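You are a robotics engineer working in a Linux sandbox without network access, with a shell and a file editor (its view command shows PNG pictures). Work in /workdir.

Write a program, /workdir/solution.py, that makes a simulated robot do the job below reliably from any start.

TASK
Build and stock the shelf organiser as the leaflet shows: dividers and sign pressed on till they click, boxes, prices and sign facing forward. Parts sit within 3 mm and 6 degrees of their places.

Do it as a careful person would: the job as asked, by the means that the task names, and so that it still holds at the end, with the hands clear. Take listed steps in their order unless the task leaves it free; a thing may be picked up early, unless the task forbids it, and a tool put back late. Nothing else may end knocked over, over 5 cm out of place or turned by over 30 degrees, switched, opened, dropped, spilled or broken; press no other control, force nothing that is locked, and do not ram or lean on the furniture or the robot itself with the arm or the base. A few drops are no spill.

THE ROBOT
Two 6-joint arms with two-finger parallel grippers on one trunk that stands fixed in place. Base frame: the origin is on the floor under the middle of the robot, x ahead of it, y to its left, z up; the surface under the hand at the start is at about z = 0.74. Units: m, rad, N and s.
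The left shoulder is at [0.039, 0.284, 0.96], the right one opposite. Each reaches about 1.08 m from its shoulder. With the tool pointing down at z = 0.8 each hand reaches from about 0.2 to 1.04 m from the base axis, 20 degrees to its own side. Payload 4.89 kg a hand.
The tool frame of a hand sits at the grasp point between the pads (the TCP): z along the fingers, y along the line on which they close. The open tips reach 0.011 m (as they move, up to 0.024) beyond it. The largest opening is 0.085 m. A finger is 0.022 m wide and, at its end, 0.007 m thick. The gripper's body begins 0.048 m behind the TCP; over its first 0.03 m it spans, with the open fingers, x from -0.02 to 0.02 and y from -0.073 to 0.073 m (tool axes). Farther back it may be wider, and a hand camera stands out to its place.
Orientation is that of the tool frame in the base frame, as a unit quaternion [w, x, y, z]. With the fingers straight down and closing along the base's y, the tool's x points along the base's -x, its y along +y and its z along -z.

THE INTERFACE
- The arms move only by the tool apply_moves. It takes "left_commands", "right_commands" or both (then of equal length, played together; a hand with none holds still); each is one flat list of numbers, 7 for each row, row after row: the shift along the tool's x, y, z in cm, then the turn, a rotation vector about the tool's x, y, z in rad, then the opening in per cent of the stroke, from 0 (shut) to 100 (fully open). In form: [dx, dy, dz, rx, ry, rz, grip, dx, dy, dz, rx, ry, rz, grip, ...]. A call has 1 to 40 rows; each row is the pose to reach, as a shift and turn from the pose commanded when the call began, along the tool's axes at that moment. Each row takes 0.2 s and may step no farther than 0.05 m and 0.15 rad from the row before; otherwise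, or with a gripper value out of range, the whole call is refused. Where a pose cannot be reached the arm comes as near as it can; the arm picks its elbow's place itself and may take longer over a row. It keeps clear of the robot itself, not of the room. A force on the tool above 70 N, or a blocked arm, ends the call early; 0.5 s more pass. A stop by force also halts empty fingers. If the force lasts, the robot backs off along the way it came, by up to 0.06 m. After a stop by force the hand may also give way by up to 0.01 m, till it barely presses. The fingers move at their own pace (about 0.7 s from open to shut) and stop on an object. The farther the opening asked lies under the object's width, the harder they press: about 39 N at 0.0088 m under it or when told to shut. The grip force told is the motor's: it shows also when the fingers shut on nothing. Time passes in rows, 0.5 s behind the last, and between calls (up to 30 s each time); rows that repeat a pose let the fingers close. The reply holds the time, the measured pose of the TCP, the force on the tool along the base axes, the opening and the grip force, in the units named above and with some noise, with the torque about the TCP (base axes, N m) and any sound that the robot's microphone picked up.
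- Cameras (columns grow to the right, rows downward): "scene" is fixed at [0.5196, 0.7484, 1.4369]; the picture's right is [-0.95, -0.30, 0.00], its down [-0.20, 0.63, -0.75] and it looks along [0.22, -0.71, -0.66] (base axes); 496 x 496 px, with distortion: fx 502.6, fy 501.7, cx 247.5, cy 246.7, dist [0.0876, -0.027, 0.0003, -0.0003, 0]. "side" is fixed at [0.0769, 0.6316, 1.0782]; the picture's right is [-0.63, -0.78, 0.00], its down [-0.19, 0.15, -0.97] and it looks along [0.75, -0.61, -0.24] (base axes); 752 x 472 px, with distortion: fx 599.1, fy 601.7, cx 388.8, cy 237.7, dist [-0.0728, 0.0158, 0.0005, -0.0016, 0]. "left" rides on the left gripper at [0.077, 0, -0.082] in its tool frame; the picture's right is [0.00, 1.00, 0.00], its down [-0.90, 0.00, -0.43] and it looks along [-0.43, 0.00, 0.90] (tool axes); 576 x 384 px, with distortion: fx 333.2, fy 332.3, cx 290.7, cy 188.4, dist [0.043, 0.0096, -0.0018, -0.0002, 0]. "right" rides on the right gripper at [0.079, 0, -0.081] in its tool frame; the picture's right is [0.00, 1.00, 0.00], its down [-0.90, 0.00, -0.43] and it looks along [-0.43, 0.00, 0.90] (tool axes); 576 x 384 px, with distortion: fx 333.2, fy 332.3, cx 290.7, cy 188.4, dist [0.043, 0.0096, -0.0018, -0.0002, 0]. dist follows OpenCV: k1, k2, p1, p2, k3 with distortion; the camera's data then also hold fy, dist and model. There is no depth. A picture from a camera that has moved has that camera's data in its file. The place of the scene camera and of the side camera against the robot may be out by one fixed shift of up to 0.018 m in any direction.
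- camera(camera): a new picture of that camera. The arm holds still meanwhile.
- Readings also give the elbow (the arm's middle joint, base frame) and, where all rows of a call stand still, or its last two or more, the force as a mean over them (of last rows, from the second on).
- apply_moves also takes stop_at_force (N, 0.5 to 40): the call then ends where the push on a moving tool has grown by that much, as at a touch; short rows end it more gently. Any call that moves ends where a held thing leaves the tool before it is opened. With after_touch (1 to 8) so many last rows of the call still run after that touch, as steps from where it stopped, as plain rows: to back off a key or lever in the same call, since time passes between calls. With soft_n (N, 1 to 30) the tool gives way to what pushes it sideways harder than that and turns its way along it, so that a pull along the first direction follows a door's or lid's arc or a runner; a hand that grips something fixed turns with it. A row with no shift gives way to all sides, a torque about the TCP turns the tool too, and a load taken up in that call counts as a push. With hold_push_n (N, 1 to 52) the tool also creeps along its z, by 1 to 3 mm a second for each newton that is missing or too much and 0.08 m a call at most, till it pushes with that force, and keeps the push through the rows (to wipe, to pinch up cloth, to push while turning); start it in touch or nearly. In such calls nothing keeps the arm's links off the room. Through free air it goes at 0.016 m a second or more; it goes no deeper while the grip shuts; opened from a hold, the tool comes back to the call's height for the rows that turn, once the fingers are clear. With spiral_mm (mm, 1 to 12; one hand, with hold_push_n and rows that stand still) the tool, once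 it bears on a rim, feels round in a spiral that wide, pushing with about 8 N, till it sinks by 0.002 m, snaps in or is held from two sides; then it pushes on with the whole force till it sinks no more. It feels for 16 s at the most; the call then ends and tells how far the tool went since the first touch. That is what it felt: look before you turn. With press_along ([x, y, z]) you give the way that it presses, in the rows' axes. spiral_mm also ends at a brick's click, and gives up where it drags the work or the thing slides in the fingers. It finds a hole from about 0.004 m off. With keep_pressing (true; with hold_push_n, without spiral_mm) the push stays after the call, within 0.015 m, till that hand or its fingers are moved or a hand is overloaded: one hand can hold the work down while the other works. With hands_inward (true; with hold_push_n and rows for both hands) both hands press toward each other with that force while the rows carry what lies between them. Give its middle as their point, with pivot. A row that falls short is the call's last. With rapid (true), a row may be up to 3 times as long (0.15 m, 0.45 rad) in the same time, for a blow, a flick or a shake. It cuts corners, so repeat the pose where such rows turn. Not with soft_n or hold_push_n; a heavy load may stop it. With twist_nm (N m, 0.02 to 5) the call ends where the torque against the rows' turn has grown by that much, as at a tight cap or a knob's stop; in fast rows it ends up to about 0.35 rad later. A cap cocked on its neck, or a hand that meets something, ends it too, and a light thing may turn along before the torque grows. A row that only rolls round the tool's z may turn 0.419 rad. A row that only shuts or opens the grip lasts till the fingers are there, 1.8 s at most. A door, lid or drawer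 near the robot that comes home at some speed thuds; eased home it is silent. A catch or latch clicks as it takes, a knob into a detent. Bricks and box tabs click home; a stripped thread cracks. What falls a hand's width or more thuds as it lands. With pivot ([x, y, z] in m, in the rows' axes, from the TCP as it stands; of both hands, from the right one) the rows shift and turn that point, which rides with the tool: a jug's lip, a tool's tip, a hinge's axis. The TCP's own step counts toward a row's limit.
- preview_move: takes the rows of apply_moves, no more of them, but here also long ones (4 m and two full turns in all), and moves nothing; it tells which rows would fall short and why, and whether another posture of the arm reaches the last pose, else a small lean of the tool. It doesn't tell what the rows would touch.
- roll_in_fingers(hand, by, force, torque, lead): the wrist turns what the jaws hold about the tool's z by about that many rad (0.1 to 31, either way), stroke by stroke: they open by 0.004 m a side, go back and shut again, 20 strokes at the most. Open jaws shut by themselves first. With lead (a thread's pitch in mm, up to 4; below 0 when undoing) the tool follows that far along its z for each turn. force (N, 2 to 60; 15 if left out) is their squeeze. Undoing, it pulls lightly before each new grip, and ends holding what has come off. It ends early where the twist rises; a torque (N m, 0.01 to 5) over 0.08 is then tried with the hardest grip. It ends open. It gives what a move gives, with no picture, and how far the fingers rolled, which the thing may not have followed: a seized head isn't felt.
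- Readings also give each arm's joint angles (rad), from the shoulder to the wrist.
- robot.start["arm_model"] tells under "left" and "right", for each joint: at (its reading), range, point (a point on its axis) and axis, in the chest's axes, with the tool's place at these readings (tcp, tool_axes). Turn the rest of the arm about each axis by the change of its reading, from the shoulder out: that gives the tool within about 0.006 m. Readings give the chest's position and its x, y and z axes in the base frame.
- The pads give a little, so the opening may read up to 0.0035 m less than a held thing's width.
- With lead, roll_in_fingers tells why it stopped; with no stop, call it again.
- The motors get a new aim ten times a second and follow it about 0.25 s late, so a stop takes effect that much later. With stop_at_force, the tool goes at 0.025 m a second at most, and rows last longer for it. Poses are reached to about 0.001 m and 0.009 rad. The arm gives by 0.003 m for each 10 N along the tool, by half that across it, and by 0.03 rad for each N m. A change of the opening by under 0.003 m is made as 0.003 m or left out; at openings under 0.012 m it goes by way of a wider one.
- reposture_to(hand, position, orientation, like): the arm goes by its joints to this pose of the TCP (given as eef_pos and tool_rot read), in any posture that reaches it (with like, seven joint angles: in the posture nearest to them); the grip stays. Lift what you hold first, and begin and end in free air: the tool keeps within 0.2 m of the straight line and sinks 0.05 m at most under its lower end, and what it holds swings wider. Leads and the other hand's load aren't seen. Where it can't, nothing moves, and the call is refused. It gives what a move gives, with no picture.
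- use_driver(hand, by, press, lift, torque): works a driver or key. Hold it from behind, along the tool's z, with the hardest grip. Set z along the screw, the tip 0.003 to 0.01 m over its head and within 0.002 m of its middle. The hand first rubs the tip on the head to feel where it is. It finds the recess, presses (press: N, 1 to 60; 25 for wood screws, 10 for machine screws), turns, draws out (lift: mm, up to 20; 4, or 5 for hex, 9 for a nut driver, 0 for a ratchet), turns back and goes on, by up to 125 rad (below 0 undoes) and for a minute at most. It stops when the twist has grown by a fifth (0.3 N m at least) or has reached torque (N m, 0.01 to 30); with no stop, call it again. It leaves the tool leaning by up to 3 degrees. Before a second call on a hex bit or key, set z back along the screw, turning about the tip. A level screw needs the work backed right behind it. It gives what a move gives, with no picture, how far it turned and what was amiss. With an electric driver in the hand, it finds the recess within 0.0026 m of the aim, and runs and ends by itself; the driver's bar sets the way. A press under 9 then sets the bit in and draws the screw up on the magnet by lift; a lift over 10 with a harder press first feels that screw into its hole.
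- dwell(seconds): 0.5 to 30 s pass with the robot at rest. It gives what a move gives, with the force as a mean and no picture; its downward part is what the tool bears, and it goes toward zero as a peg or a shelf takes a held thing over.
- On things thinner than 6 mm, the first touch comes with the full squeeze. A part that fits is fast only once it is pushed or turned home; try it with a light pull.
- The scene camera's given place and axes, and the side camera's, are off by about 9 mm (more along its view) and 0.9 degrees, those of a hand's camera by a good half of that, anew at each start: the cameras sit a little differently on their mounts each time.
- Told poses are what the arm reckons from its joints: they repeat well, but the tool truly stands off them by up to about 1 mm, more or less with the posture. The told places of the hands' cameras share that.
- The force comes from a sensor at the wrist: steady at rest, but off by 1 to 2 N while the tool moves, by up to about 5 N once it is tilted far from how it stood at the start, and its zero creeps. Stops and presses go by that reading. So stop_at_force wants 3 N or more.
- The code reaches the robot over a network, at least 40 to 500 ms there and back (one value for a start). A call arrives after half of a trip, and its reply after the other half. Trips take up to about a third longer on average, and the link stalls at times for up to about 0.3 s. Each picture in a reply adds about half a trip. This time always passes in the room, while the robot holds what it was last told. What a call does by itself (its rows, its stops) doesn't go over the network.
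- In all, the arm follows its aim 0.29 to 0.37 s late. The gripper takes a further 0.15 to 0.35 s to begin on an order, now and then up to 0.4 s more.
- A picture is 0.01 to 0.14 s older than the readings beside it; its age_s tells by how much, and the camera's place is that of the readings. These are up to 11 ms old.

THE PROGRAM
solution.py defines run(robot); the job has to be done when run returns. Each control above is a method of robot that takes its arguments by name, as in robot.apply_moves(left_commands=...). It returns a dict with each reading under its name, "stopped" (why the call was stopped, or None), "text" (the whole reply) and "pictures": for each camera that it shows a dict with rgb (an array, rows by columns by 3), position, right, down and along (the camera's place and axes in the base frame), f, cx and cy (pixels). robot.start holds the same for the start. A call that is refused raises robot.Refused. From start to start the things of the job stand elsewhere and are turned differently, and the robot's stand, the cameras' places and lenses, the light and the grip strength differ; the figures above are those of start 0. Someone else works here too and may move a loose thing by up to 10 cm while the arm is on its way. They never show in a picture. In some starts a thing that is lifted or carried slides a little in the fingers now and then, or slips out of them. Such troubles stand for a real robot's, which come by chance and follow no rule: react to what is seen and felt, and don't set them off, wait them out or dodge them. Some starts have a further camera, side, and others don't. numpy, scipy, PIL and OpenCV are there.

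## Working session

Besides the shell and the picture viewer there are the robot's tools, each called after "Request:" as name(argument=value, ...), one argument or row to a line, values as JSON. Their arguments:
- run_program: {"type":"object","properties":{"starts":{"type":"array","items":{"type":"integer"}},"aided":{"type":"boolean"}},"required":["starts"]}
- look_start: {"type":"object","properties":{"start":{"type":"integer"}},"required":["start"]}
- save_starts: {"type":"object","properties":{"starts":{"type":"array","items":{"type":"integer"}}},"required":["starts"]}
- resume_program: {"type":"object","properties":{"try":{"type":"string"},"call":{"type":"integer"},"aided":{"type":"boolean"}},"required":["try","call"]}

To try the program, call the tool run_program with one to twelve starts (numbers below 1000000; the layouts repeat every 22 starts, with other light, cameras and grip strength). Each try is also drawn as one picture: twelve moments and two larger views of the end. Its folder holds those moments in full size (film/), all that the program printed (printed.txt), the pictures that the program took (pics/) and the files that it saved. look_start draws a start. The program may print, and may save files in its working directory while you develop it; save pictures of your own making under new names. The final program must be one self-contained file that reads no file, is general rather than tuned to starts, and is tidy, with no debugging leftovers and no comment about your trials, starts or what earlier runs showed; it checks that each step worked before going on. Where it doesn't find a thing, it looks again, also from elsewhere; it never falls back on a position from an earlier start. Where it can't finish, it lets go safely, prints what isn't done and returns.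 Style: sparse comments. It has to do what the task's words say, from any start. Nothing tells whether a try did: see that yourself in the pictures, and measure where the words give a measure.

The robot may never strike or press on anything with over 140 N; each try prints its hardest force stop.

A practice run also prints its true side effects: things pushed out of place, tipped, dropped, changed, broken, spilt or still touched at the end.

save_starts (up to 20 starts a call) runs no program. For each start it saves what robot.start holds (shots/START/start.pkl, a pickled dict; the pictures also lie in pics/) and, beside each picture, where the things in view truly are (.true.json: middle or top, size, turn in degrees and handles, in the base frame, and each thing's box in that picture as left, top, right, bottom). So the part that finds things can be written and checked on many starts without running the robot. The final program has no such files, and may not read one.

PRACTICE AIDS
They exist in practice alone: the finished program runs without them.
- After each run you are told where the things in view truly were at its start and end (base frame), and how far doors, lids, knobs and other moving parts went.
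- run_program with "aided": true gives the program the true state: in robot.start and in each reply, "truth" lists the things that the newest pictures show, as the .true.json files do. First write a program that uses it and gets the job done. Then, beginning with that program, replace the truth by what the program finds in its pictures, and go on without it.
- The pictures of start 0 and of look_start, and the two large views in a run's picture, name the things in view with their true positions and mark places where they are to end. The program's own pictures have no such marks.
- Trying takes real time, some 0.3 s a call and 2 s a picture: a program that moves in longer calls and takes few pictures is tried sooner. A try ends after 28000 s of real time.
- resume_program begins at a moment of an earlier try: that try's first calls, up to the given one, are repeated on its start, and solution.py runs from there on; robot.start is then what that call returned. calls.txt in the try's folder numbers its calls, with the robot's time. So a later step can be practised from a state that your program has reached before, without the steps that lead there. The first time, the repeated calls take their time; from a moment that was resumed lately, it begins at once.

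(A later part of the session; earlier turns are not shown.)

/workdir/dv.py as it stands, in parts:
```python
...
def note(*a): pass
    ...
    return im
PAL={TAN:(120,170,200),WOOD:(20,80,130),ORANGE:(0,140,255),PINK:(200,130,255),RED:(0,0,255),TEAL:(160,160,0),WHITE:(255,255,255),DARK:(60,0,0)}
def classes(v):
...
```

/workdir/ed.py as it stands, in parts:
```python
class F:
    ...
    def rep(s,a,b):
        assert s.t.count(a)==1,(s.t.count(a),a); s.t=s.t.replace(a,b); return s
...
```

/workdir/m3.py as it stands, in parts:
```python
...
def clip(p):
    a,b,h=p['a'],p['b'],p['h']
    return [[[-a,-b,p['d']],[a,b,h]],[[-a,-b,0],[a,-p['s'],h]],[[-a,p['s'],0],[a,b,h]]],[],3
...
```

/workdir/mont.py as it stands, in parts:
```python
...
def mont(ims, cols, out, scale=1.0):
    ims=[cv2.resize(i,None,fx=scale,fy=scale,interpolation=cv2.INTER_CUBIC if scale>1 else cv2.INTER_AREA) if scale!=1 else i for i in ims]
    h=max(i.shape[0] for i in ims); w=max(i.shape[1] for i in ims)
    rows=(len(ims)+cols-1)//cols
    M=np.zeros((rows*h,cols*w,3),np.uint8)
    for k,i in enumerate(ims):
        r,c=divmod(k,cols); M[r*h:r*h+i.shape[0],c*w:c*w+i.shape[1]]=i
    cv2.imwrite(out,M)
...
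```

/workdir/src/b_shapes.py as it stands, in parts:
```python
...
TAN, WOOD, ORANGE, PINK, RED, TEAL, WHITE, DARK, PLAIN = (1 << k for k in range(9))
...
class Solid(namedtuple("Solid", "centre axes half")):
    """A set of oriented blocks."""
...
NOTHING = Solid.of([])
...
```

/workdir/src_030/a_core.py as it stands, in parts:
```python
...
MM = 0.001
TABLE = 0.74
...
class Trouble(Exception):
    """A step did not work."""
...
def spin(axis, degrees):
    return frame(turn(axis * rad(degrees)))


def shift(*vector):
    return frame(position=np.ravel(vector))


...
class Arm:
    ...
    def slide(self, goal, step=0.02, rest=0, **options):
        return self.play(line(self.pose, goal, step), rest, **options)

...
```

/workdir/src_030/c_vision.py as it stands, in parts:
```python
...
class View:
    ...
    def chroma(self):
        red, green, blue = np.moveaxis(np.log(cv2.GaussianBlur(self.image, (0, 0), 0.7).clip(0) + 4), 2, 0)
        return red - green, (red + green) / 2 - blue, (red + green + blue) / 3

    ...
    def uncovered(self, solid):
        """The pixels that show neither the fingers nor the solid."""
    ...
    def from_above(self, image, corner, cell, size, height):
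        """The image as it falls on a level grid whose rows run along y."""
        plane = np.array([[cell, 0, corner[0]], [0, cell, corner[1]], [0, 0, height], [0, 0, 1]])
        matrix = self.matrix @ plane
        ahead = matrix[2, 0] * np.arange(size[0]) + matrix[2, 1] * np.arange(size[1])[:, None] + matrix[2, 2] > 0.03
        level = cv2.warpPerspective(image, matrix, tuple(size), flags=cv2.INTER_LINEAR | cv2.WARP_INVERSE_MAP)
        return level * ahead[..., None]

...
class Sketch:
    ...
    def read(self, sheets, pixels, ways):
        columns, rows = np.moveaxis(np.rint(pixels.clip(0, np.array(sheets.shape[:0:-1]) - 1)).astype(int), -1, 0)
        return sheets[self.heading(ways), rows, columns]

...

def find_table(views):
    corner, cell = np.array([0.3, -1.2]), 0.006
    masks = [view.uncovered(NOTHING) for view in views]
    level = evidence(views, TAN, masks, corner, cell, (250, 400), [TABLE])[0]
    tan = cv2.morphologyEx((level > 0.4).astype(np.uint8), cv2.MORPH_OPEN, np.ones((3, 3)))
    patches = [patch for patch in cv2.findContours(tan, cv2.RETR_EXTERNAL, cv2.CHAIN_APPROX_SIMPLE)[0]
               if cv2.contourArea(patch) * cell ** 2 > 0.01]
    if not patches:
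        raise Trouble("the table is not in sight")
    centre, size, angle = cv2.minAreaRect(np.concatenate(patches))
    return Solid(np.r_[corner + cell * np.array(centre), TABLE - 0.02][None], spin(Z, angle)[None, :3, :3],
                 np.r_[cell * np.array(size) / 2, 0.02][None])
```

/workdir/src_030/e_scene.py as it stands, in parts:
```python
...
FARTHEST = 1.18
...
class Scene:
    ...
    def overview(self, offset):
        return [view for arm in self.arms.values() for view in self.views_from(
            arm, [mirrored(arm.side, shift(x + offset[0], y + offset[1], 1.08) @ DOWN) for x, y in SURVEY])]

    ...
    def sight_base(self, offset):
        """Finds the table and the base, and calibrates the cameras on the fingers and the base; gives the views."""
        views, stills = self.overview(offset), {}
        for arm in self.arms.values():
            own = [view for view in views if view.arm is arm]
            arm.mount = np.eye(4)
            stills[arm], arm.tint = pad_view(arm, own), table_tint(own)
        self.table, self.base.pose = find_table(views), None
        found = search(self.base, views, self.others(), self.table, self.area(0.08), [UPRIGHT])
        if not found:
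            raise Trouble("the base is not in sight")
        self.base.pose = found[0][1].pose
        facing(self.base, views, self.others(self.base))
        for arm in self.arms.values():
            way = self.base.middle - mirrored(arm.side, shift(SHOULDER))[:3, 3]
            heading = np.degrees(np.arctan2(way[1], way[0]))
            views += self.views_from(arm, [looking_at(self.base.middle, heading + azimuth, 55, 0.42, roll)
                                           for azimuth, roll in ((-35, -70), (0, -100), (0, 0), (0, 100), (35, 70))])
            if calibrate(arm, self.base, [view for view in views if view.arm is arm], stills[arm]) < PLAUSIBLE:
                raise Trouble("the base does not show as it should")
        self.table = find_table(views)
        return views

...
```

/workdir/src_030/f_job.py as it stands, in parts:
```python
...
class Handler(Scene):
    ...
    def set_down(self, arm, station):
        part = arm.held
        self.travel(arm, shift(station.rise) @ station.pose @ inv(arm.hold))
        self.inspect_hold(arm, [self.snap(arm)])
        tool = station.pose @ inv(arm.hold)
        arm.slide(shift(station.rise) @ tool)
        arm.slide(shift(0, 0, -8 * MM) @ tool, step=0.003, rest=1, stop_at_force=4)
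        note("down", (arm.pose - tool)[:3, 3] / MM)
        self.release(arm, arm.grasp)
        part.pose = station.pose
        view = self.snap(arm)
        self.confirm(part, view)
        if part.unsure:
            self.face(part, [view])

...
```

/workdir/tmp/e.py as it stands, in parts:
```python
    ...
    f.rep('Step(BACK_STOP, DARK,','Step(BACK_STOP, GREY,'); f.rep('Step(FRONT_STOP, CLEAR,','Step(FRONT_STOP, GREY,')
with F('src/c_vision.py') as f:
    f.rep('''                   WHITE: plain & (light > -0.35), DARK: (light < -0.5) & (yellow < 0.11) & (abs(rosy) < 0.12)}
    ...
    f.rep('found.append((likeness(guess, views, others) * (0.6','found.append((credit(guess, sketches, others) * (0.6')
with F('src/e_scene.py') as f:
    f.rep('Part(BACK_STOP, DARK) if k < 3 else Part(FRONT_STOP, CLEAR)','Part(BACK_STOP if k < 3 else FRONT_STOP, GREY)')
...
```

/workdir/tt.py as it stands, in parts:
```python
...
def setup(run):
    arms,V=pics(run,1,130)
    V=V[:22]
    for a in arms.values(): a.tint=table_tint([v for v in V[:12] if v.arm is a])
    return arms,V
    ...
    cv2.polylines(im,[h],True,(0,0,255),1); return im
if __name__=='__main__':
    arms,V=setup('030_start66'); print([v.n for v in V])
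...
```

View /workdir/tmp/a.png

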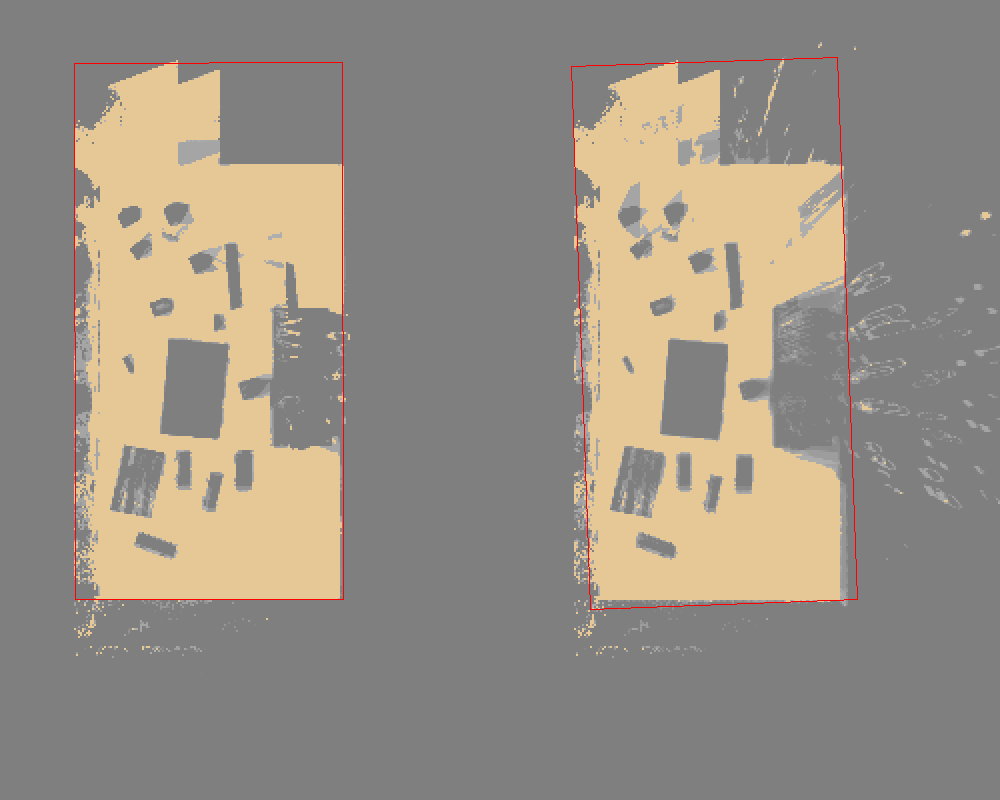

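```bash
cd /workdir; export OMP_NUM_THREADS=1; cat > tt2.py <<'E'
from tt import *
seen={}
for d in sorted(os.listdir('runs')):
    if int(d[:3])>=16 and os.path.isdir(f'runs/{d}/pics') and len(glob.glob(f'runs/{d}/pics/*.png'))>30 and (os.path.exists(f'runs/{d}/pics/004_left.png') or os.path.exists(f'runs/{d}/pics/003_left.png') or os.path.exists(f'runs/{d}/pics/005_left.png')): seen[int(d.split('start')[1])]=d
RUNS=[seen[k] for k in sorted(seen)]
def rect(t):
    a=np.degrees(np.arctan2(t.axes[0][1,0],t.axes[0][0,0])); k=round(a/90); a-=90*k
    h=t.half[0,:2][::-1] if k%2 else t.half[0,:2]; c=(spin(Z,-a)[:3,:3]@t.centre[0])[:2]
    return f"ang {a:5.1f} x {c[0]-h[0]:.3f} {c[0]+h[0]:.3f} y {c[1]-h[1]:.3f} {c[1]+h[1]:.3f}"
if __name__=='__main__':
  print(len(RUNS)); ims=[]
  for r in RUNS:
    arms,V=setup(r); print(r,len(V),rect(find_table(V)),flush=True)
    im=np.uint8(V[6].image.clip(0,255)[...,::-1]).copy(); cv2.putText(im,r[9:],(5,50),0,2,(0,0,255),4); ims.append(im)
  mont(ims,8,'tmp/a.png',0.36)
E
python3 tt2.py
```

```text
53
016_start0 22 ang  -0.3 x 0.591 1.311 y -0.704 0.602
016_start1 22 ang   0.4 x 0.585 1.325 y -0.617 0.703
016_start3 22 ang  -0.0 x 0.582 1.314 y -0.564 0.756
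016_start19 22 ang  -0.0 x 0.600 1.326 y -0.702 0.606
016_start20 22 ang   0.3 x 0.572 1.318 y -0.613 0.704
016_start21 22 ang  -0.3 x 0.591 1.311 y -0.644 0.654
019_start23 22 ang  -0.0 x 0.600 1.326 y -0.612 0.696
019_start26 22 ang  -0.0 x 0.594 1.332 y -0.606 0.744
019_start27 22 ang  -0.0 x 0.594 1.314 y -0.606 0.696
019_start28 22 ang  -0.4 x 0.595 1.340 y -0.602 0.723
020_start29 22 ang  -0.4 x 0.591 1.306 y -0.599 0.704
020_start30 22 ang   0.4 x 0.600 1.327 y -0.723 0.593
020_start31 22 ang   0.6 x 0.575 1.326 y -0.721 0.600
020_start32 22 ang  -0.0 x 0.600 1.326 y -0.606 0.702
026_start33 22 ang  -0.0 x 0.600 1.314 y -0.552 0.744
026_start34 22 ang  -0.0 x 0.594 1.326 y -0.690 0.624
026_start35 22 ang  -0.0 x 0.594 1.320 y -0.702 0.594
026_start36 22 ang   0.5 x 0.600 1.333 y -0.718 0.601
029_start37 22 ang  -0.4 x 0.601 1.323 y -0.542 0.773
029_start38 22 ang  -0.0 x 0.600 1.332 y -0.552 0.762
029_start39 22 ang  -0.0 x 0.588 1.314 y -0.492 0.828
027_start40 22 ang  -0.0 x 0.600 1.338 y -0.600 0.708
027_start41 22 ang  -0.0 x 0.594 1.332 y -0.702 0.618
027_start42 22 ang  -0.4 x 0.597 1.324 y -0.610 0.706
027_start43 22 ang  -0.0 x 0.594 1.326 y -0.654 0.654
027_start44 22 ang   0.7 x 0.582 1.333 y -0.722 0.604
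027_start45 22 ang  -0.0 x 0.600 1.314 y -0.594 0.690
027_start46 22 ang  -0.0 x 0.600 1.320 y -0.606 0.720
027_start47 22 ang  -0.0 x 0.600 1.320 y -0.558 0.756
028_start48 22 ang  -0.8 x 0.594 1.328 y -0.598 0.751
028_start49 22 ang  -0.9 x 0.589 1.315 y -0.591 0.727
028_start50 22 ang  -0.0 x 0.600 1.314 y -0.600 0.702
028_start51 22 ang  -0.0 x 0.606 1.326 y -0.600 0.690
028_start52 22 ang  -0.0 x 0.600 1.332 y -0.702 0.624
028_start53 22 ang   0.0 x 0.600 1.320 y -0.702 0.600
028_start54 22 ang   0.3 x 0.595 1.324 y -0.608 0.698
028_start55 22 ang  -0.0 x 0.600 1.338 y -0.552 0.756
028_start56 22 ang  -0.0 x 0.600 1.344 y -0.708 0.624
028_start57 22 ang  -0.4 x 0.594 1.328 y -0.706 0.615
029_start58 22 ang  -0.0 x 0.600 1.320 y -0.702 0.600
028_start59 22 ang   0.0 x 0.600 1.326 y -0.546 0.774
030_start60 22 ang  -0.4 x 0.583 1.328 y -0.542 0.770
030_start61 22 ang  -0.0 x 0.582 1.338 y -0.504 0.822
030_start62 22 ang  -0.4 x 0.598 1.323 y -0.601 0.706
030_start63 22 ang  -0.0 x 0.594 1.308 y -0.696 0.606
030_start64 22 ang  -0.3 x 0.596 1.312 y -0.597 0.709
030_start65 22 ang  -0.0 x 0.594 1.314 y -0.672 0.648
030_start66 22 ang  -2.0 x 0.547 1.346 y -0.985 0.645
030_start67 22 ang  -0.0 x 0.594 1.332 y -0.600 0.714
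030_start68 22 ang  -0.0 x 0.588 1.308 y -0.666 0.708
030_start69 22 ang   0.6 x 0.587 1.328 y -0.577 0.792
030_start70 22 ang   0.0 x 0.594 1.314 y -0.594 0.696
030_start80 22 ang  -0.0 x 0.600 1.320 y -0.708 0.600
```

View /workdir/tmp/a.png

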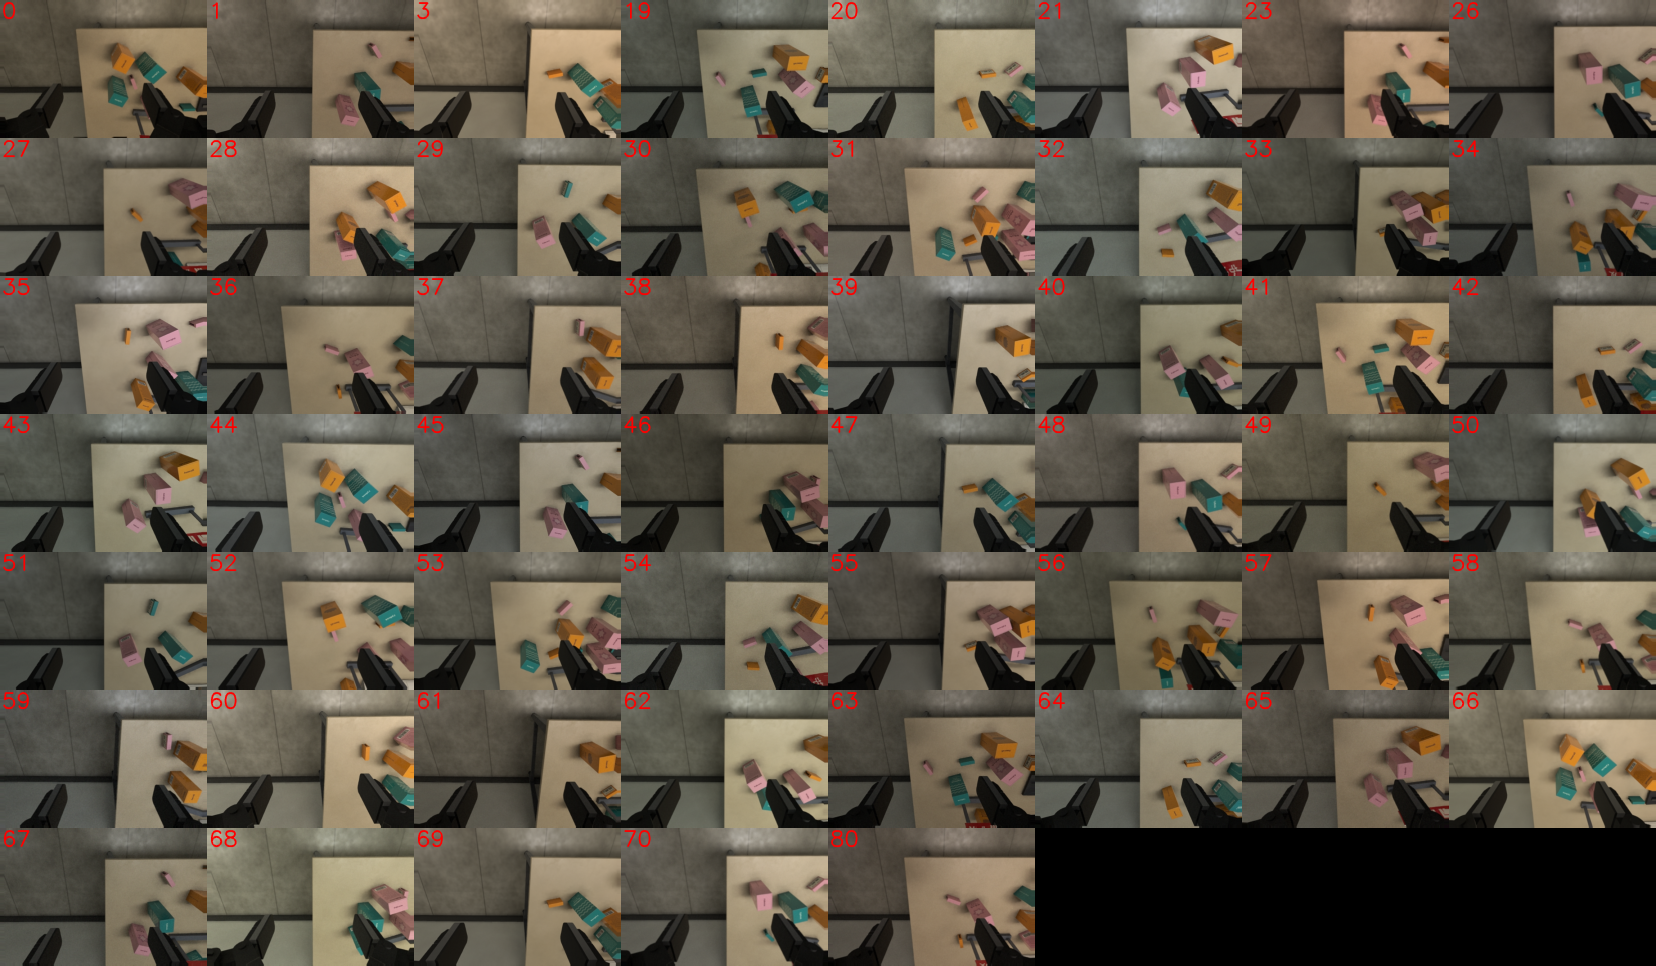

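```bash
cd /workdir; export OMP_NUM_THREADS=1; sed -n 76,92p src/c_vision.py; grep -n "TAN\b" src/*.py; cat > e_.py <<'E'
from ed import *
with F('src/c_vision.py') as f:
    s=open('src/c_vision.py').read()
    old=s[s.index('def find_table'):]
    f.rep(old,'''def find_table(views):
    """The table top, by the long steps in brightness that the views agree on at its height."""
    corner, cell, size = np.array([0.3, -1.2]), 0.006, (250, 400)
    total = np.zeros((size[1], size[0], 3), np.float32)
    for view in views:
        level = view.from_above(np.dstack([view.chroma()[2], view.uncovered(NOTHING)]), corner, cell, size, TABLE)
        seen = cv2.erode(level[..., 1], np.ones((3, 3))) > 0.99
        total += np.dstack([*np.gradient(level[..., 0])[::-1], seen]) * seen[..., None]
    slopes, fits = total[..., :2] / (total[..., 2:] + 0.3), []
    xs, ys = np.arange(0.35, 1.6, 0.003), np.arange(-1.1, 1.1, 0.003)
    for yaw in np.arange(-10, 10.1, 0.5):
        axes = spin(Z, yaw)[:3, :3]
        cells = (np.dstack(np.meshgrid(xs, ys)) @ axes[:2, :2].T - corner) / cell
        steps = np.tanh(cv2.remap(slopes, cells.astype(np.float32), None, cv2.INTER_LINEAR) @ axes[:2, :2] / 0.15)
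        ahead, across = steps[..., 0].sum(0), steps[..., 1].sum(1)
        edges = [(profile[zone].max(), places[zone][profile[zone].argmax()]) for places, profile, zone in (
            (xs, ahead, xs < 0.8), (ys, across, ys < -0.3), (xs, -ahead, xs > 1.1), (ys, -across, ys > 0.3))]
        fits.append((*np.transpose(edges), axes))
    strengths, places, axes = max(fits, key=lambda entry: entry[0].sum())
    if strengths.min() < 25:
        raise Trouble("the table's edges are not in sight")
    low, high = np.r_[places[:2], TABLE - 0.04], np.r_[places[2:], TABLE]
    print(strengths.round(),end=' ')
    return Solid((axes @ (low + high) / 2)[None], axes[None], (high - low)[None] / 2)
''')
E
python3 e_.py; cat > tt3.py <<'E'
from tt2 import *
for r in RUNS:
    arms,V=setup(r); t0=time.time()
    try: print(r[9:],rect(find_table(V[:12])),end=' | '); print(rect(find_table(V)),f"{time.time()-t0:.1f}",flush=True)
    except Trouble as e: print(r,e)
E
python3 tt3.py
```

```text
    def from_above(self, image, corner, cell, size, height):
        """The image as it falls on a level grid whose rows run along y."""
        plane = np.array([[cell, 0, corner[0]], [0, cell, corner[1]], [0, 0, height], [0, 0, 1]])
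        matrix = self.matrix @ plane
        ahead = matrix[2, 0] * np.arange(size[0]) + matrix[2, 1] * np.arange(size[1])[:, None] + matrix[2, 2] > 0.03
        level = cv2.warpPerspective(image, matrix, tuple(size), flags=cv2.INTER_LINEAR | cv2.WARP_INVERSE_MAP)
        return level * ahead[..., None]

    def over(self, table):
        """The pixels whose rays end on the table."""
        cell = 4 * MM
        size = (2 * table.half[0, :2] / cell).astype(int) - 2
        corner = table.centre[0] - table.axes[0] @ np.r_[(size - 1) * cell / 2, -table.half[0, 2]]
        plane = np.r_[np.c_[table.axes[0, :, :2] * cell, corner], [Z]]
        return cv2.warpPerspective(np.ones(size[::-1], np.uint8), self.matrix @ plane, self.inside.shape[::-1],
                                   flags=cv2.INTER_NEAREST)

src/b_shapes.py:5:TAN, WOOD, ORANGE, PINK, RED, TEAL, WHITE, DARK, PLAIN = (1 << k for k in range(9))
src/c_vision.py:47:        classes = {TAN: tan & (light > -0.7), WOOD: (yellow > 0.11) & (yellow < 0.5) & (abs(rosy) < 0.1),
src/c_vision.py:552:    level = evidence(views, TAN, masks, corner, cell, (250, 400), [TABLE])[0]
[409. 161. 160. 218.] 0 ang  -0.5 x 0.599 1.310 y -0.686 0.607 | [390. 138. 134. 209.] ang   0.0 x 0.599 1.301 y -0.695 0.595 0.8
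[196. 183. 196. 203.] 1 ang   0.5 x 0.596 1.319 y -0.605 0.697 | [236. 159. 132. 170.] ang   0.0 x 0.605 1.319 y -0.596 0.706 0.7
[401. 215. 215. 208.] 3 ang   0.0 x 0.599 1.310 y -0.560 0.739 | [382. 201. 108. 184.] ang   0.0 x 0.599 1.310 y -0.560 0.739 0.9
[355. 197. 215. 228.] 19 ang  -0.5 x 0.599 1.319 y -0.689 0.610 | [408. 175.  76. 208.] ang   0.0 x 0.599 1.313 y -0.698 0.601 0.7
[392. 190. 215. 201.] 20 ang   0.5 x 0.596 1.313 y -0.599 0.691 | [385. 161. 140. 172.] ang   0.5 x 0.596 1.310 y -0.599 0.691 0.8
[418. 207. 249. 214.] 21 ang   0.0 x 0.599 1.304 y -0.647 0.643 | [413. 191. 162. 207.] ang   0.0 x 0.599 1.304 y -0.644 0.643 0.7
[402. 211. 148. 208.] 23 ang   0.5 x 0.602 1.316 y -0.617 0.685 | [374. 199.  87. 167.] ang   0.5 x 0.602 1.316 y -0.617 0.685 0.8
[408. 225. 149. 218.] 26 ang   0.0 x 0.596 1.313 y -0.599 0.697 | [408. 213. 146. 195.] ang   0.0 x 0.596 1.313 y -0.599 0.697 0.7
[401. 182. 180. 210.] 27 ang   0.0 x 0.599 1.313 y -0.605 0.694 | [382. 150. 157. 179.] ang   0.0 x 0.602 1.313 y -0.605 0.691 0.8
[411. 188. 175. 209.] 28 ang  -0.5 x 0.599 1.322 y -0.596 0.712 | [411. 166. 127. 178.] ang  -0.5 x 0.599 1.325 y -0.596 0.712 0.7
[388. 206. 260. 208.] 29 ang   0.0 x 0.596 1.301 y -0.602 0.697 | [364. 178. 172. 185.] ang   0.0 x 0.596 1.301 y -0.602 0.697 0.8
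[410. 176. 204. 223.] 30 ang   0.0 x 0.605 1.325 y -0.698 0.595 | [406. 152. 121. 207.] ang   0.0 x 0.605 1.325 y -0.701 0.595 0.7
[403. 165. 249. 204.] 31 ang   0.5 x 0.599 1.322 y -0.707 0.589 | [393. 126. 171. 192.] ang   0.5 x 0.599 1.322 y -0.707 0.592 0.8
[393. 206. 241. 203.] 32 ang   0.5 x 0.599 1.319 y -0.611 0.685 | [413. 167. 120. 186.] ang   0.0 x 0.599 1.310 y -0.602 0.697 0.7
[422. 216. 236. 210.] 33 ang   0.0 x 0.599 1.301 y -0.554 0.745 | [413. 199. 161. 186.] ang   0.0 x 0.599 1.301 y -0.554 0.745 0.8
[406. 159. 208. 225.] 34 ang  -0.5 x 0.596 1.313 y -0.680 0.613 | [379. 139.  88. 208.] ang  -0.5 x 0.596 1.313 y -0.680 0.610 0.7
[413. 194. 165. 223.] 35 ang  -0.5 x 0.599 1.313 y -0.692 0.604 | [413. 170.  86. 223.] ang  -0.5 x 0.599 1.313 y -0.692 0.604 0.7
[423. 193. 108. 220.] 36 ang   0.0 x 0.602 1.331 y -0.707 0.604 | [423. 164. 136. 209.] ang   0.0 x 0.602 1.331 y -0.707 0.604 0.7
[409. 208. 245. 206.] 37 ang   0.0 x 0.605 1.325 y -0.548 0.745 | [403. 192. 154. 175.] ang   0.0 x 0.605 1.325 y -0.548 0.745 0.8
[416. 232. 202. 210.] 38 ang   0.5 x 0.602 1.325 y -0.557 0.742 | [407. 220. 169. 189.] ang   0.5 x 0.602 1.325 y -0.557 0.742 0.7
[407. 198. 236. 201.] 39 ang  -0.5 x 0.596 1.304 y -0.485 0.802 | [394. 191. 135. 179.] ang  -0.5 x 0.596 1.304 y -0.485 0.802 0.8
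[414. 209. 187. 215.] 40 ang  -0.5 x 0.602 1.328 y -0.587 0.715 | [416. 198.  89. 197.] ang   0.0 x 0.599 1.319 y -0.599 0.706 0.7
[343. 168. 214. 222.] 41 ang  -0.5 x 0.602 1.325 y -0.695 0.607 | [312. 145. 141. 207.] ang  -0.5 x 0.602 1.325 y -0.695 0.607 0.8
[420. 220. 255. 208.] 42 ang   0.0 x 0.602 1.325 y -0.605 0.694 | [418. 204. 218. 193.] ang   0.0 x 0.602 1.325 y -0.605 0.694 0.7
[424. 211. 259. 223.] 43 ang   0.0 x 0.602 1.325 y -0.650 0.649 | [421. 194. 180. 215.] ang   0.0 x 0.602 1.319 y -0.647 0.649 0.8
[364. 147. 157. 217.] 44 ang   0.0 x 0.596 1.304 y -0.704 0.601 | [381. 111.  99. 184.] ang   0.5 x 0.596 1.310 y -0.713 0.592 0.7
[408. 218. 200. 205.] 45 ang   0.0 x 0.599 1.313 y -0.593 0.676 | [406. 195. 122. 167.] ang   0.0 x 0.599 1.313 y -0.593 0.679 0.8
[412. 211. 229. 217.] 46 ang   0.0 x 0.602 1.319 y -0.608 0.691 | [401. 192. 155. 187.] ang   0.0 x 0.602 1.319 y -0.605 0.691 0.7
[409. 213. 235. 200.] 47 ang   0.5 x 0.602 1.316 y -0.563 0.736 | [387. 194. 125. 168.] ang   0.5 x 0.602 1.319 y -0.563 0.736 0.8
[408. 207. 251. 213.] 48 ang  -0.5 x 0.602 1.322 y -0.596 0.706 | [407. 182. 146. 197.] ang  -0.5 x 0.602 1.322 y -0.596 0.706 0.7
[404. 181. 176. 209.] 49 ang  -0.5 x 0.596 1.310 y -0.590 0.712 | [388. 148. 145. 176.] ang  -0.5 x 0.596 1.310 y -0.590 0.712 0.8
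[415. 214. 188. 197.] 50 ang   0.0 x 0.602 1.310 y -0.602 0.700 | [413. 190. 169. 181.] ang   0.0 x 0.602 1.313 y -0.602 0.700 0.7
[421. 214. 254. 214.] 51 ang   0.0 x 0.608 1.322 y -0.602 0.691 | [411. 193. 158. 185.] ang   0.0 x 0.608 1.319 y -0.602 0.691 0.7
[420. 188. 137. 224.] 52 ang   0.0 x 0.599 1.313 y -0.704 0.604 | [419. 156. 118. 215.] ang   0.0 x 0.599 1.331 y -0.704 0.604 0.7
[415. 184. 136. 217.] 53 ang   0.0 x 0.602 1.304 y -0.701 0.595 | [413. 168. 117. 210.] ang   0.0 x 0.602 1.307 y -0.701 0.598 0.8
[397. 189. 253. 209.] 54 ang   0.0 x 0.599 1.322 y -0.602 0.703 | [368. 170. 182. 184.] ang   0.0 x 0.599 1.322 y -0.602 0.703 0.6
[424. 228. 145. 211.] 55 ang   0.0 x 0.602 1.313 y -0.551 0.757 | [418. 219.  96. 178.] ang   0.0 x 0.602 1.319 y -0.551 0.757 0.8
[422. 186. 236. 229.] 56 ang  -0.5 x 0.605 1.325 y -0.698 0.613 | [402. 154. 134. 211.] ang  -0.5 x 0.605 1.325 y -0.698 0.613 0.7
[399. 174. 198. 223.] 57 ang  -1.0 x 0.602 1.328 y -0.683 0.613 | [400. 159. 108. 222.] ang  -0.5 x 0.602 1.325 y -0.692 0.607 0.8
[420. 201. 238. 220.] 58 ang   0.0 x 0.602 1.319 y -0.698 0.601 | [420. 191. 212. 214.] ang   0.0 x 0.602 1.319 y -0.698 0.601 0.7
[418. 229. 236. 210.] 59 ang   0.0 x 0.599 1.319 y -0.545 0.751 | [417. 216. 139. 177.] ang   0.0 x 0.599 1.319 y -0.545 0.754 0.8
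[398. 180. 213. 205.] 60 ang  -0.5 x 0.596 1.313 y -0.536 0.769 | [388. 174. 108. 184.] ang   0.0 x 0.593 1.307 y -0.545 0.760 0.7
[383. 206. 255. 213.] 61 ang   0.5 x 0.596 1.322 y -0.512 0.793 | [368. 191. 153. 198.] ang   0.5 x 0.596 1.322 y -0.512 0.793 0.8
[423. 220. 236. 217.] 62 ang  -0.5 x 0.602 1.319 y -0.596 0.706 | [410. 209. 162. 197.] ang  -0.5 x 0.602 1.319 y -0.596 0.706 0.7
[406. 178. 227. 224.] 63 ang   0.0 x 0.599 1.307 y -0.695 0.595 | [387. 156. 136. 209.] ang   0.0 x 0.599 1.307 y -0.695 0.595 0.9
[400. 191. 238. 206.] 64 ang  -0.5 x 0.596 1.310 y -0.590 0.712 | [393. 173. 190. 177.] ang  -0.5 x 0.596 1.310 y -0.590 0.709 0.7
[413. 174. 258. 209.] 65 ang   0.0 x 0.599 1.313 y -0.647 0.643 | [408. 146. 151. 195.] ang   0.0 x 0.599 1.313 y -0.647 0.643 0.8
[394. 162. 235. 216.] 66 ang   0.5 x 0.599 1.319 y -0.713 0.586 | [393. 130. 126. 209.] ang   0.5 x 0.599 1.319 y -0.713 0.586 0.8
[353. 199. 190. 207.] 67 ang   0.0 x 0.599 1.331 y -0.599 0.709 | [333. 179. 115. 166.] ang   0.0 x 0.599 1.331 y -0.599 0.709 0.8
[394. 160. 190. 206.] 68 ang   0.0 x 0.599 1.307 y -0.593 0.703 | [371. 135. 128. 174.] ang   0.0 x 0.599 1.304 y -0.593 0.703 0.7
[377. 208. 225. 212.] 69 ang   0.5 x 0.599 1.325 y -0.572 0.739 | [396. 189.  67. 178.] ang   0.0 x 0.599 1.235 y -0.563 0.745 0.9
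[421. 210. 255. 211.] 70 ang  -0.5 x 0.599 1.307 y -0.587 0.706 | [421. 191. 204. 200.] ang  -0.5 x 0.599 1.310 y -0.587 0.706 0.7
[416. 187. 232. 219.] 80 ang   0.0 x 0.602 1.316 y -0.698 0.601 | [416. 167. 197. 208.] ang   0.0 x 0.602 1.316 y -0.698 0.598 0.8
```

```bash
cd /workdir; cat runs/02[6-9]*/log.txt | grep " down " | python3 -c "
import sys,re,collections
z=[float(re.findall(r'-?\d+\.\d*',l.split('down')[1])[-1]) for l in sys.stdin]
print(len(z),sorted(collections.Counter(round(x) for x in z).items()))"; grep -n " down .*-[5-9]\.[0-9]*\]" runs/02[6-9]*/log.txt | head -20; cat src/a_core.py | sed -n 95,239p
```

```text
322 [(-4, 2), (-3, 10), (-2, 54), (-1, 125), (0, 100), (1, 15), (2, 7), (3, 1), (4, 2), (5, 2), (7, 3), (37, 1)]
    """Heading, shoulder, elbow, wrist pitch, wrist lean and roll for each pose; and the stretch."""
    poses = mirrored(side, np.asarray(poses))
    tool = poses[..., :3, 2]
    centre = poses[..., :3, 3] - HAND * tool - SHOULDER
    radius = np.maximum(np.hypot(centre[..., 0], centre[..., 1]), 0.14)
    heading = np.arctan2(centre[..., 1], centre[..., 0]) + np.arcsin(SIDESTEP / radius)
    ahead = np.stack([np.cos(heading), np.sin(heading), 0 * heading], -1)
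    lean = np.arcsin(np.clip(dot(tool, np.cross(Z, ahead)), -1, 1))
    pitch = np.arctan2(-dot(tool, ahead), -tool[..., 2])
    link = np.cos(pitch)[..., None] * ahead - np.sin(pitch)[..., None] * Z
    out, up = dot(centre - WRIST * link, ahead), centre[..., 2] - WRIST * link[..., 2]
    stretch = np.hypot(out, up)
    elbow = np.arccos(np.clip((stretch ** 2 - UPPER_ARM ** 2 - FOREARM ** 2)
                              / (2 * UPPER_ARM * FOREARM), -1, 1))
    shoulder = np.arctan2(out, up) - np.arctan2(FOREARM * np.sin(elbow),
                                                UPPER_ARM + FOREARM * np.cos(elbow))
    roll = np.arctan2(dot(np.cross(link, poses[..., :3, 0]), tool), -dot(link, poses[..., :3, 0]))
    return np.stack([heading, shoulder, elbow, pitch, lean, roll], -1), stretch


def forward_kinematics(side, joints):
    """Tool poses, and the elbow's and the wrist's centres."""
    heading, shoulder, elbow, pitch, lean, roll = np.moveaxis(joints[..., None], -2, 0)
    ahead = np.cos(heading) * X + np.sin(heading) * Y
    across = np.cross(Z, ahead)
    knee = SHOULDER + UPPER_ARM * (np.sin(shoulder) * ahead + np.cos(shoulder) * Z)
    wrist = knee + FOREARM * (np.sin(shoulder + elbow) * ahead + np.cos(shoulder + elbow) * Z)
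    link = np.cos(pitch) * ahead - np.sin(pitch) * Z
    tool = -np.cos(lean) * (np.sin(pitch) * ahead + np.cos(pitch) * Z) + np.sin(lean) * across
    first = -np.cos(roll) * link + np.sin(roll) * np.cross(tool, link)
    bend = wrist - SIDESTEP * across
    poses = np.zeros(joints.shape[:-1] + (4, 4))
    poses[..., :3, :] = np.stack([first, np.cross(tool, first), tool,
                                  bend + WRIST * link + HAND * tool], -1)
    poses[..., 3, 3] = 1
    centres = np.stack([knee, wrist, bend, bend + WRIST * link], -2)
    return mirrored(side, poses), centres * (1, 1 if side == "left" else -1, 1)


def reachable(joints, stretch, limit=0.812):
    return ((stretch < limit) & (stretch > 0.25) & (abs(joints[..., 5]) < 2.95)
            & (abs(joints[..., 4]) < 1.15) & (joints[..., 3] < 1.15) & (joints[..., 3] > -1.5))


def fingertip(gap):
    """How far the fingertips reach beyond the TCP."""
    return 0.0245 - 0.0135 * (max(gap, 0.0) / STROKE) ** 2.5


class Arm:
    def __init__(self, robot, side):
        self.robot, self.side = robot, side
        self.opening = STROKE
        self.held = self.hold = self.grasp = self.source = None
        self.mount, self.tint = np.eye(4), None
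        self.heard, self.hindered, self.popped = "", False, False
        self.read(robot.start)

    def read(self, reply):
        w, x, y, z = reply[self.side + "_tool_rot"]
        self.pose = frame(Rotation.from_quat([x, y, z, w]).as_matrix(), reply[self.side + "_eef_pos"])
        self.gap = reply[self.side + "_finger_gap"]
        sounds = reply.get("heard") or ""
        self.heard += sounds
        self.popped |= "pop" in sounds
        self.hindered |= "meet the other arm" in reply["text"]

    def feel(self, stopped):
        """Keeps track of the held part."""
        if self.held:
            self.held.pose = self.pose @ self.hold
            if "left the tool" in (stopped or "") or self.gap < self.grasp.width - 3 * MM:
                part, self.held = self.held, None
                part.forget()
                raise Trouble(f"the {part} slipped out of the fingers")

    @property
    def joints(self):
        return inverse_kinematics(self.side, self.pose)[0]

    @property
    def downward(self):
        return (-self.pose[2, :3]).tolist()

    def play(self, poses, rest=0, **options):
        """Runs through the poses; tells why the arm stopped early, if it did."""
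        poses = list(poses) + [poses[-1]] * rest
        while poses:
            rows, origin = [], inv(self.pose)
            poses[:1] = line(self.pose, poses[0], 0.048, 0.145)
            while poses and len(rows) < 40:
                step = origin @ poses.pop(0)
                vector = rotvec(step[:3, :3])
                rows.append([*(100 * step[:3, 3]), *vector, 100 * self.opening / STROKE])
                if norm(vector) > 2.6:
                    break
            commands = {self.side + "_commands": np.round(rows, 5).ravel().tolist()}
            reply = self.robot.apply_moves(**commands, **options)
            self.read(reply)
            self.feel(reply["stopped"])
            if reply["stopped"]:
                return reply["stopped"]
        return None

    def slide(self, goal, step=0.02, rest=0, **options):
        return self.play(line(self.pose, goal, step), rest, **options)

    def grip(self, opening):
        self.opening = float(np.clip(opening, 0, STROKE))
        self.play([self.pose], rest=1)

    def settle(self, goal):
        """Takes out what is left between the measured pose and the goal."""
        for _ in range(3):
            distance, angle = apart(self.pose, goal)
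            if distance < 0.3 * MM and angle < 0.003:
                break
            self.slide(goal, step=0.01, rest=1)

    def press(self, force, rows=6, **options):
        """Pushes straight down with the force."""
        return self.play([self.pose] * rows, hold_push_n=force, press_along=self.downward, **options)

    def follow(self, waypoints, rest=2):
        """Moves through joint waypoints, slowing down at each; the last stretch starts from a fresh reading."""
        stretches = []
        for start, end in zip(waypoints, waypoints[1:]):
            poses = forward_kinematics(self.side, np.linspace(start, end, 80))[0]
            turns = Rotation.from_matrix(poses[:-1, :3, :3].transpose(0, 2, 1) @ poses[1:, :3, :3])
            pace = np.maximum(norm(np.diff(poses[:, :3, 3], axis=0), axis=1) / 0.042, turns.magnitude() / 0.135)
            elapsed = np.r_[0, np.cumsum(pace + 1e-9)]
            weights = np.r_[0.4, np.ones(int(np.ceil(elapsed[-1]))), 0.3]
            shares = np.interp(np.cumsum(weights) / weights.sum() * elapsed[-1], elapsed, np.linspace(0, 1, 80))
            stretches.append(list(forward_kinematics(self.side, start + shares[:, None] * (end - start))[0]))
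        return len(stretches) > 1 and self.play(sum(stretches[:-1], [])) or self.play(stretches[-1], rest)


CAMERA = frame(np.array([[0, 1, 0], [-0.9026, 0, -0.4305], [-0.4305, 0, 0.9026]]).T, (0.078, 0, -0.0815))
CAMERA[:3, :3] = Rotation.from_matrix(CAMERA[:3, :3]).as_matrix()


def looking_at(target, azimuth, elevation, distance, roll=0):
    """The tool pose whose camera looks at the target; angles in degrees."""
    camera = spin(Z, azimuth) @ spin(Y, elevation - 90) @ frame(np.array([Y, X, -Z]).T) @ spin(Z, roll)
    return shift(target) @ camera @ shift(0, 0, -distance) @ inv(CAMERA)
```

```bash
cd /workdir; export OMP_NUM_THREADS=1; cat > e_.py <<'E'
from ed import *
with F('src/c_vision.py') as f:
    f.rep("    print(strengths.round(),end=' ')\n","")
    f.rep("""(xs, ahead, xs < 0.8), (ys, across, ys < -0.3), (xs, -ahead, xs > 1.1), (ys, -across, ys > 0.3))]""",
          """(xs, ahead, xs < 0.8), (ys, across, ys < -0.3), (xs, -ahead, xs > FARTHEST), (ys, -across, ys > 0.3))]""")
    f.rep("if strengths.min() < 25:","if strengths[[0, 1, 3]].min() < 25:")
    f.rep("classes = {TAN: tan & (light > -0.7), WOOD:","classes = {WOOD:")
with F('src/b_shapes.py') as f:
    f.rep("TAN, WOOD, ORANGE, PINK, RED, TEAL, WHITE, DARK, PLAIN = (1 << k for k in range(9))","WOOD, ORANGE, PINK, RED, TEAL, WHITE, DARK, PLAIN = (2 << k for k in range(8))")
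with F('src/e_scene.py') as f:
    f.rep("""        views, stills = self.overview(offset), {}
""","""        overview, stills = self.overview(offset), {}
        views = list(overview)
""")
    f.rep("""        self.table = find_table(views)
        return views""","""        self.table = find_table(overview)
        return views""")
with F('src/f_job.py') as f:
    f.rep("""        arm.slide(shift(0, 0, -8 * MM) @ tool, step=0.003, rest=1, stop_at_force=4)
        note("down", (arm.pose - tool)[:3, 3] / MM)
""","""        borne = arm.slide(shift(0, 0, -8 * MM) @ tool, step=0.003, rest=1, stop_at_force=4)
        note("down", (arm.pose - tool)[:3, 3] / MM)
        if not borne and station is not arm.source:
            arm.slide(shift(station.rise) @ tool)
            raise Trouble(f"nothing bears the {part} there")
""")
E
python3 e_.py; sed -i 's/^PAL={TAN:(120,170,200),/PAL={/' dv.py; grep -n "^TABLE\|^MM\|^FARTHEST" src/*.py; sed -n 1,12p src/b_shapes.py; sed -n 44,52p src/c_vision.py; grep -h "force" runs/028_start5*/replies.txt | grep -o "stop_at_force.*" | head -2 | cut -c1-300
```

```text
src/a_core.py:12:MM = 0.001
src/a_core.py:13:TABLE = 0.74
src/e_scene.py:10:FARTHEST = 1.18


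# ---------------------------------------------------------------- shapes

WOOD, ORANGE, PINK, RED, TEAL, WHITE, DARK, PLAIN = (2 << k for k in range(8))
LANES = {PINK: -85, TEAL: 0, ORANGE: 85}
GREY = PLAIN | DARK
COLOUR_NAMES = {PINK: "pink", TEAL: "teal", ORANGE: "orange"}
CORNERS = np.array(list(itertools.product((-1, 1), repeat=3)))
UPRIGHT, OVERTURNED = np.eye(4), spin(X, 180)
ON_FACE = [spin(X, 90), spin(X, -90)]
ON_SIDE = [spin(Y, 90), spin(Y, -90)]
        tan = (abs(yellow) < 0.08) & (abs(rosy) < 0.05)
        light -= np.percentile(light[tan], 70) if tan.mean() > 0.03 else np.percentile(light, 90)
        plain = (yellow < -0.05) & (abs(rosy) < 0.1)
        classes = {WOOD: (yellow > 0.11) & (yellow < 0.5) & (abs(rosy) < 0.1),
                   ORANGE: (yellow > 0.2) & (rosy < 0.15), PINK: (rosy > 0.11) & (red < 0.48) & (yellow < 0.15),
                   RED: (red > 0.48) & (rosy > 0.3), TEAL: (red < -0.2) & (rosy < -0.13),
                   WHITE: plain & (light > -0.35), DARK: (light < -0.5) & (yellow < 0.11) & (abs(rosy) < 0.12),
                   PLAIN: plain}
        return sum(mask * np.uint16(bit) for bit, mask in classes.items())
stop_at_force'] n=4 last=[0.00535, 0.01693, 4.51489, 0.00036, -0.00197, 0.00194, 32.94118] "t: 129.8\nleft_eef_pos: [0.835, 0.0452, 0.7781]\nleft_tool_rot: [-0.001, -0.181, 0.984, 0.0]\nleft_ft_force: [0.2, 0.1, 0.8]\nleft_ft_torque: [-0.01, 0.02, 0.01]\nleft_finger_gap: 0.0284\nleft_grasp_force: 0.
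stop_at_force'] n=4 last=[-0.06542, 0.04315, 4.50528, -2e-05, -0.002, 0.00536, 35.52941] "t: 176.0\nleft_eef_pos: [0.628, 0.3076, 0.7781]\nleft_tool_rot: [-0.001, 0.011, 1.0, 0.0]\nleft_ft_force: [0.0, -0.2, 0.3]\nleft_ft_torque: [0.03, 0.0, 0.01]\nleft_finger_gap: 0.03\nleft_grasp_force: 0.0\nleft_
```

```bash
cd /workdir; export OMP_NUM_THREADS=1; sed -i 's/(2 << k for k in range(8))/(1 << k for k in range(8))/' src/b_shapes.py; python3 build.py final; python3 unused.py; awk 'length>120' solution.py; python3 - <<'E'
from tt2 import *
for r in ('030_start66','030_start68','016_start1','030_start69'):
    arms,V=setup(r); print(r,rect(find_table(V[:12])))
E
cp -r src src_031
```

```text
once: ['__len__', '__str__', 'numpy']
evidence {'level'}
attrs never read set()
030_start66 ang   0.5 x 0.599 1.319 y -0.713 0.586
030_start68 ang   0.0 x 0.599 1.307 y -0.593 0.703
016_start1 ang   0.5 x 0.596 1.319 y -0.605 0.697
030_start69 ang   0.5 x 0.599 1.325 y -0.572 0.739
```

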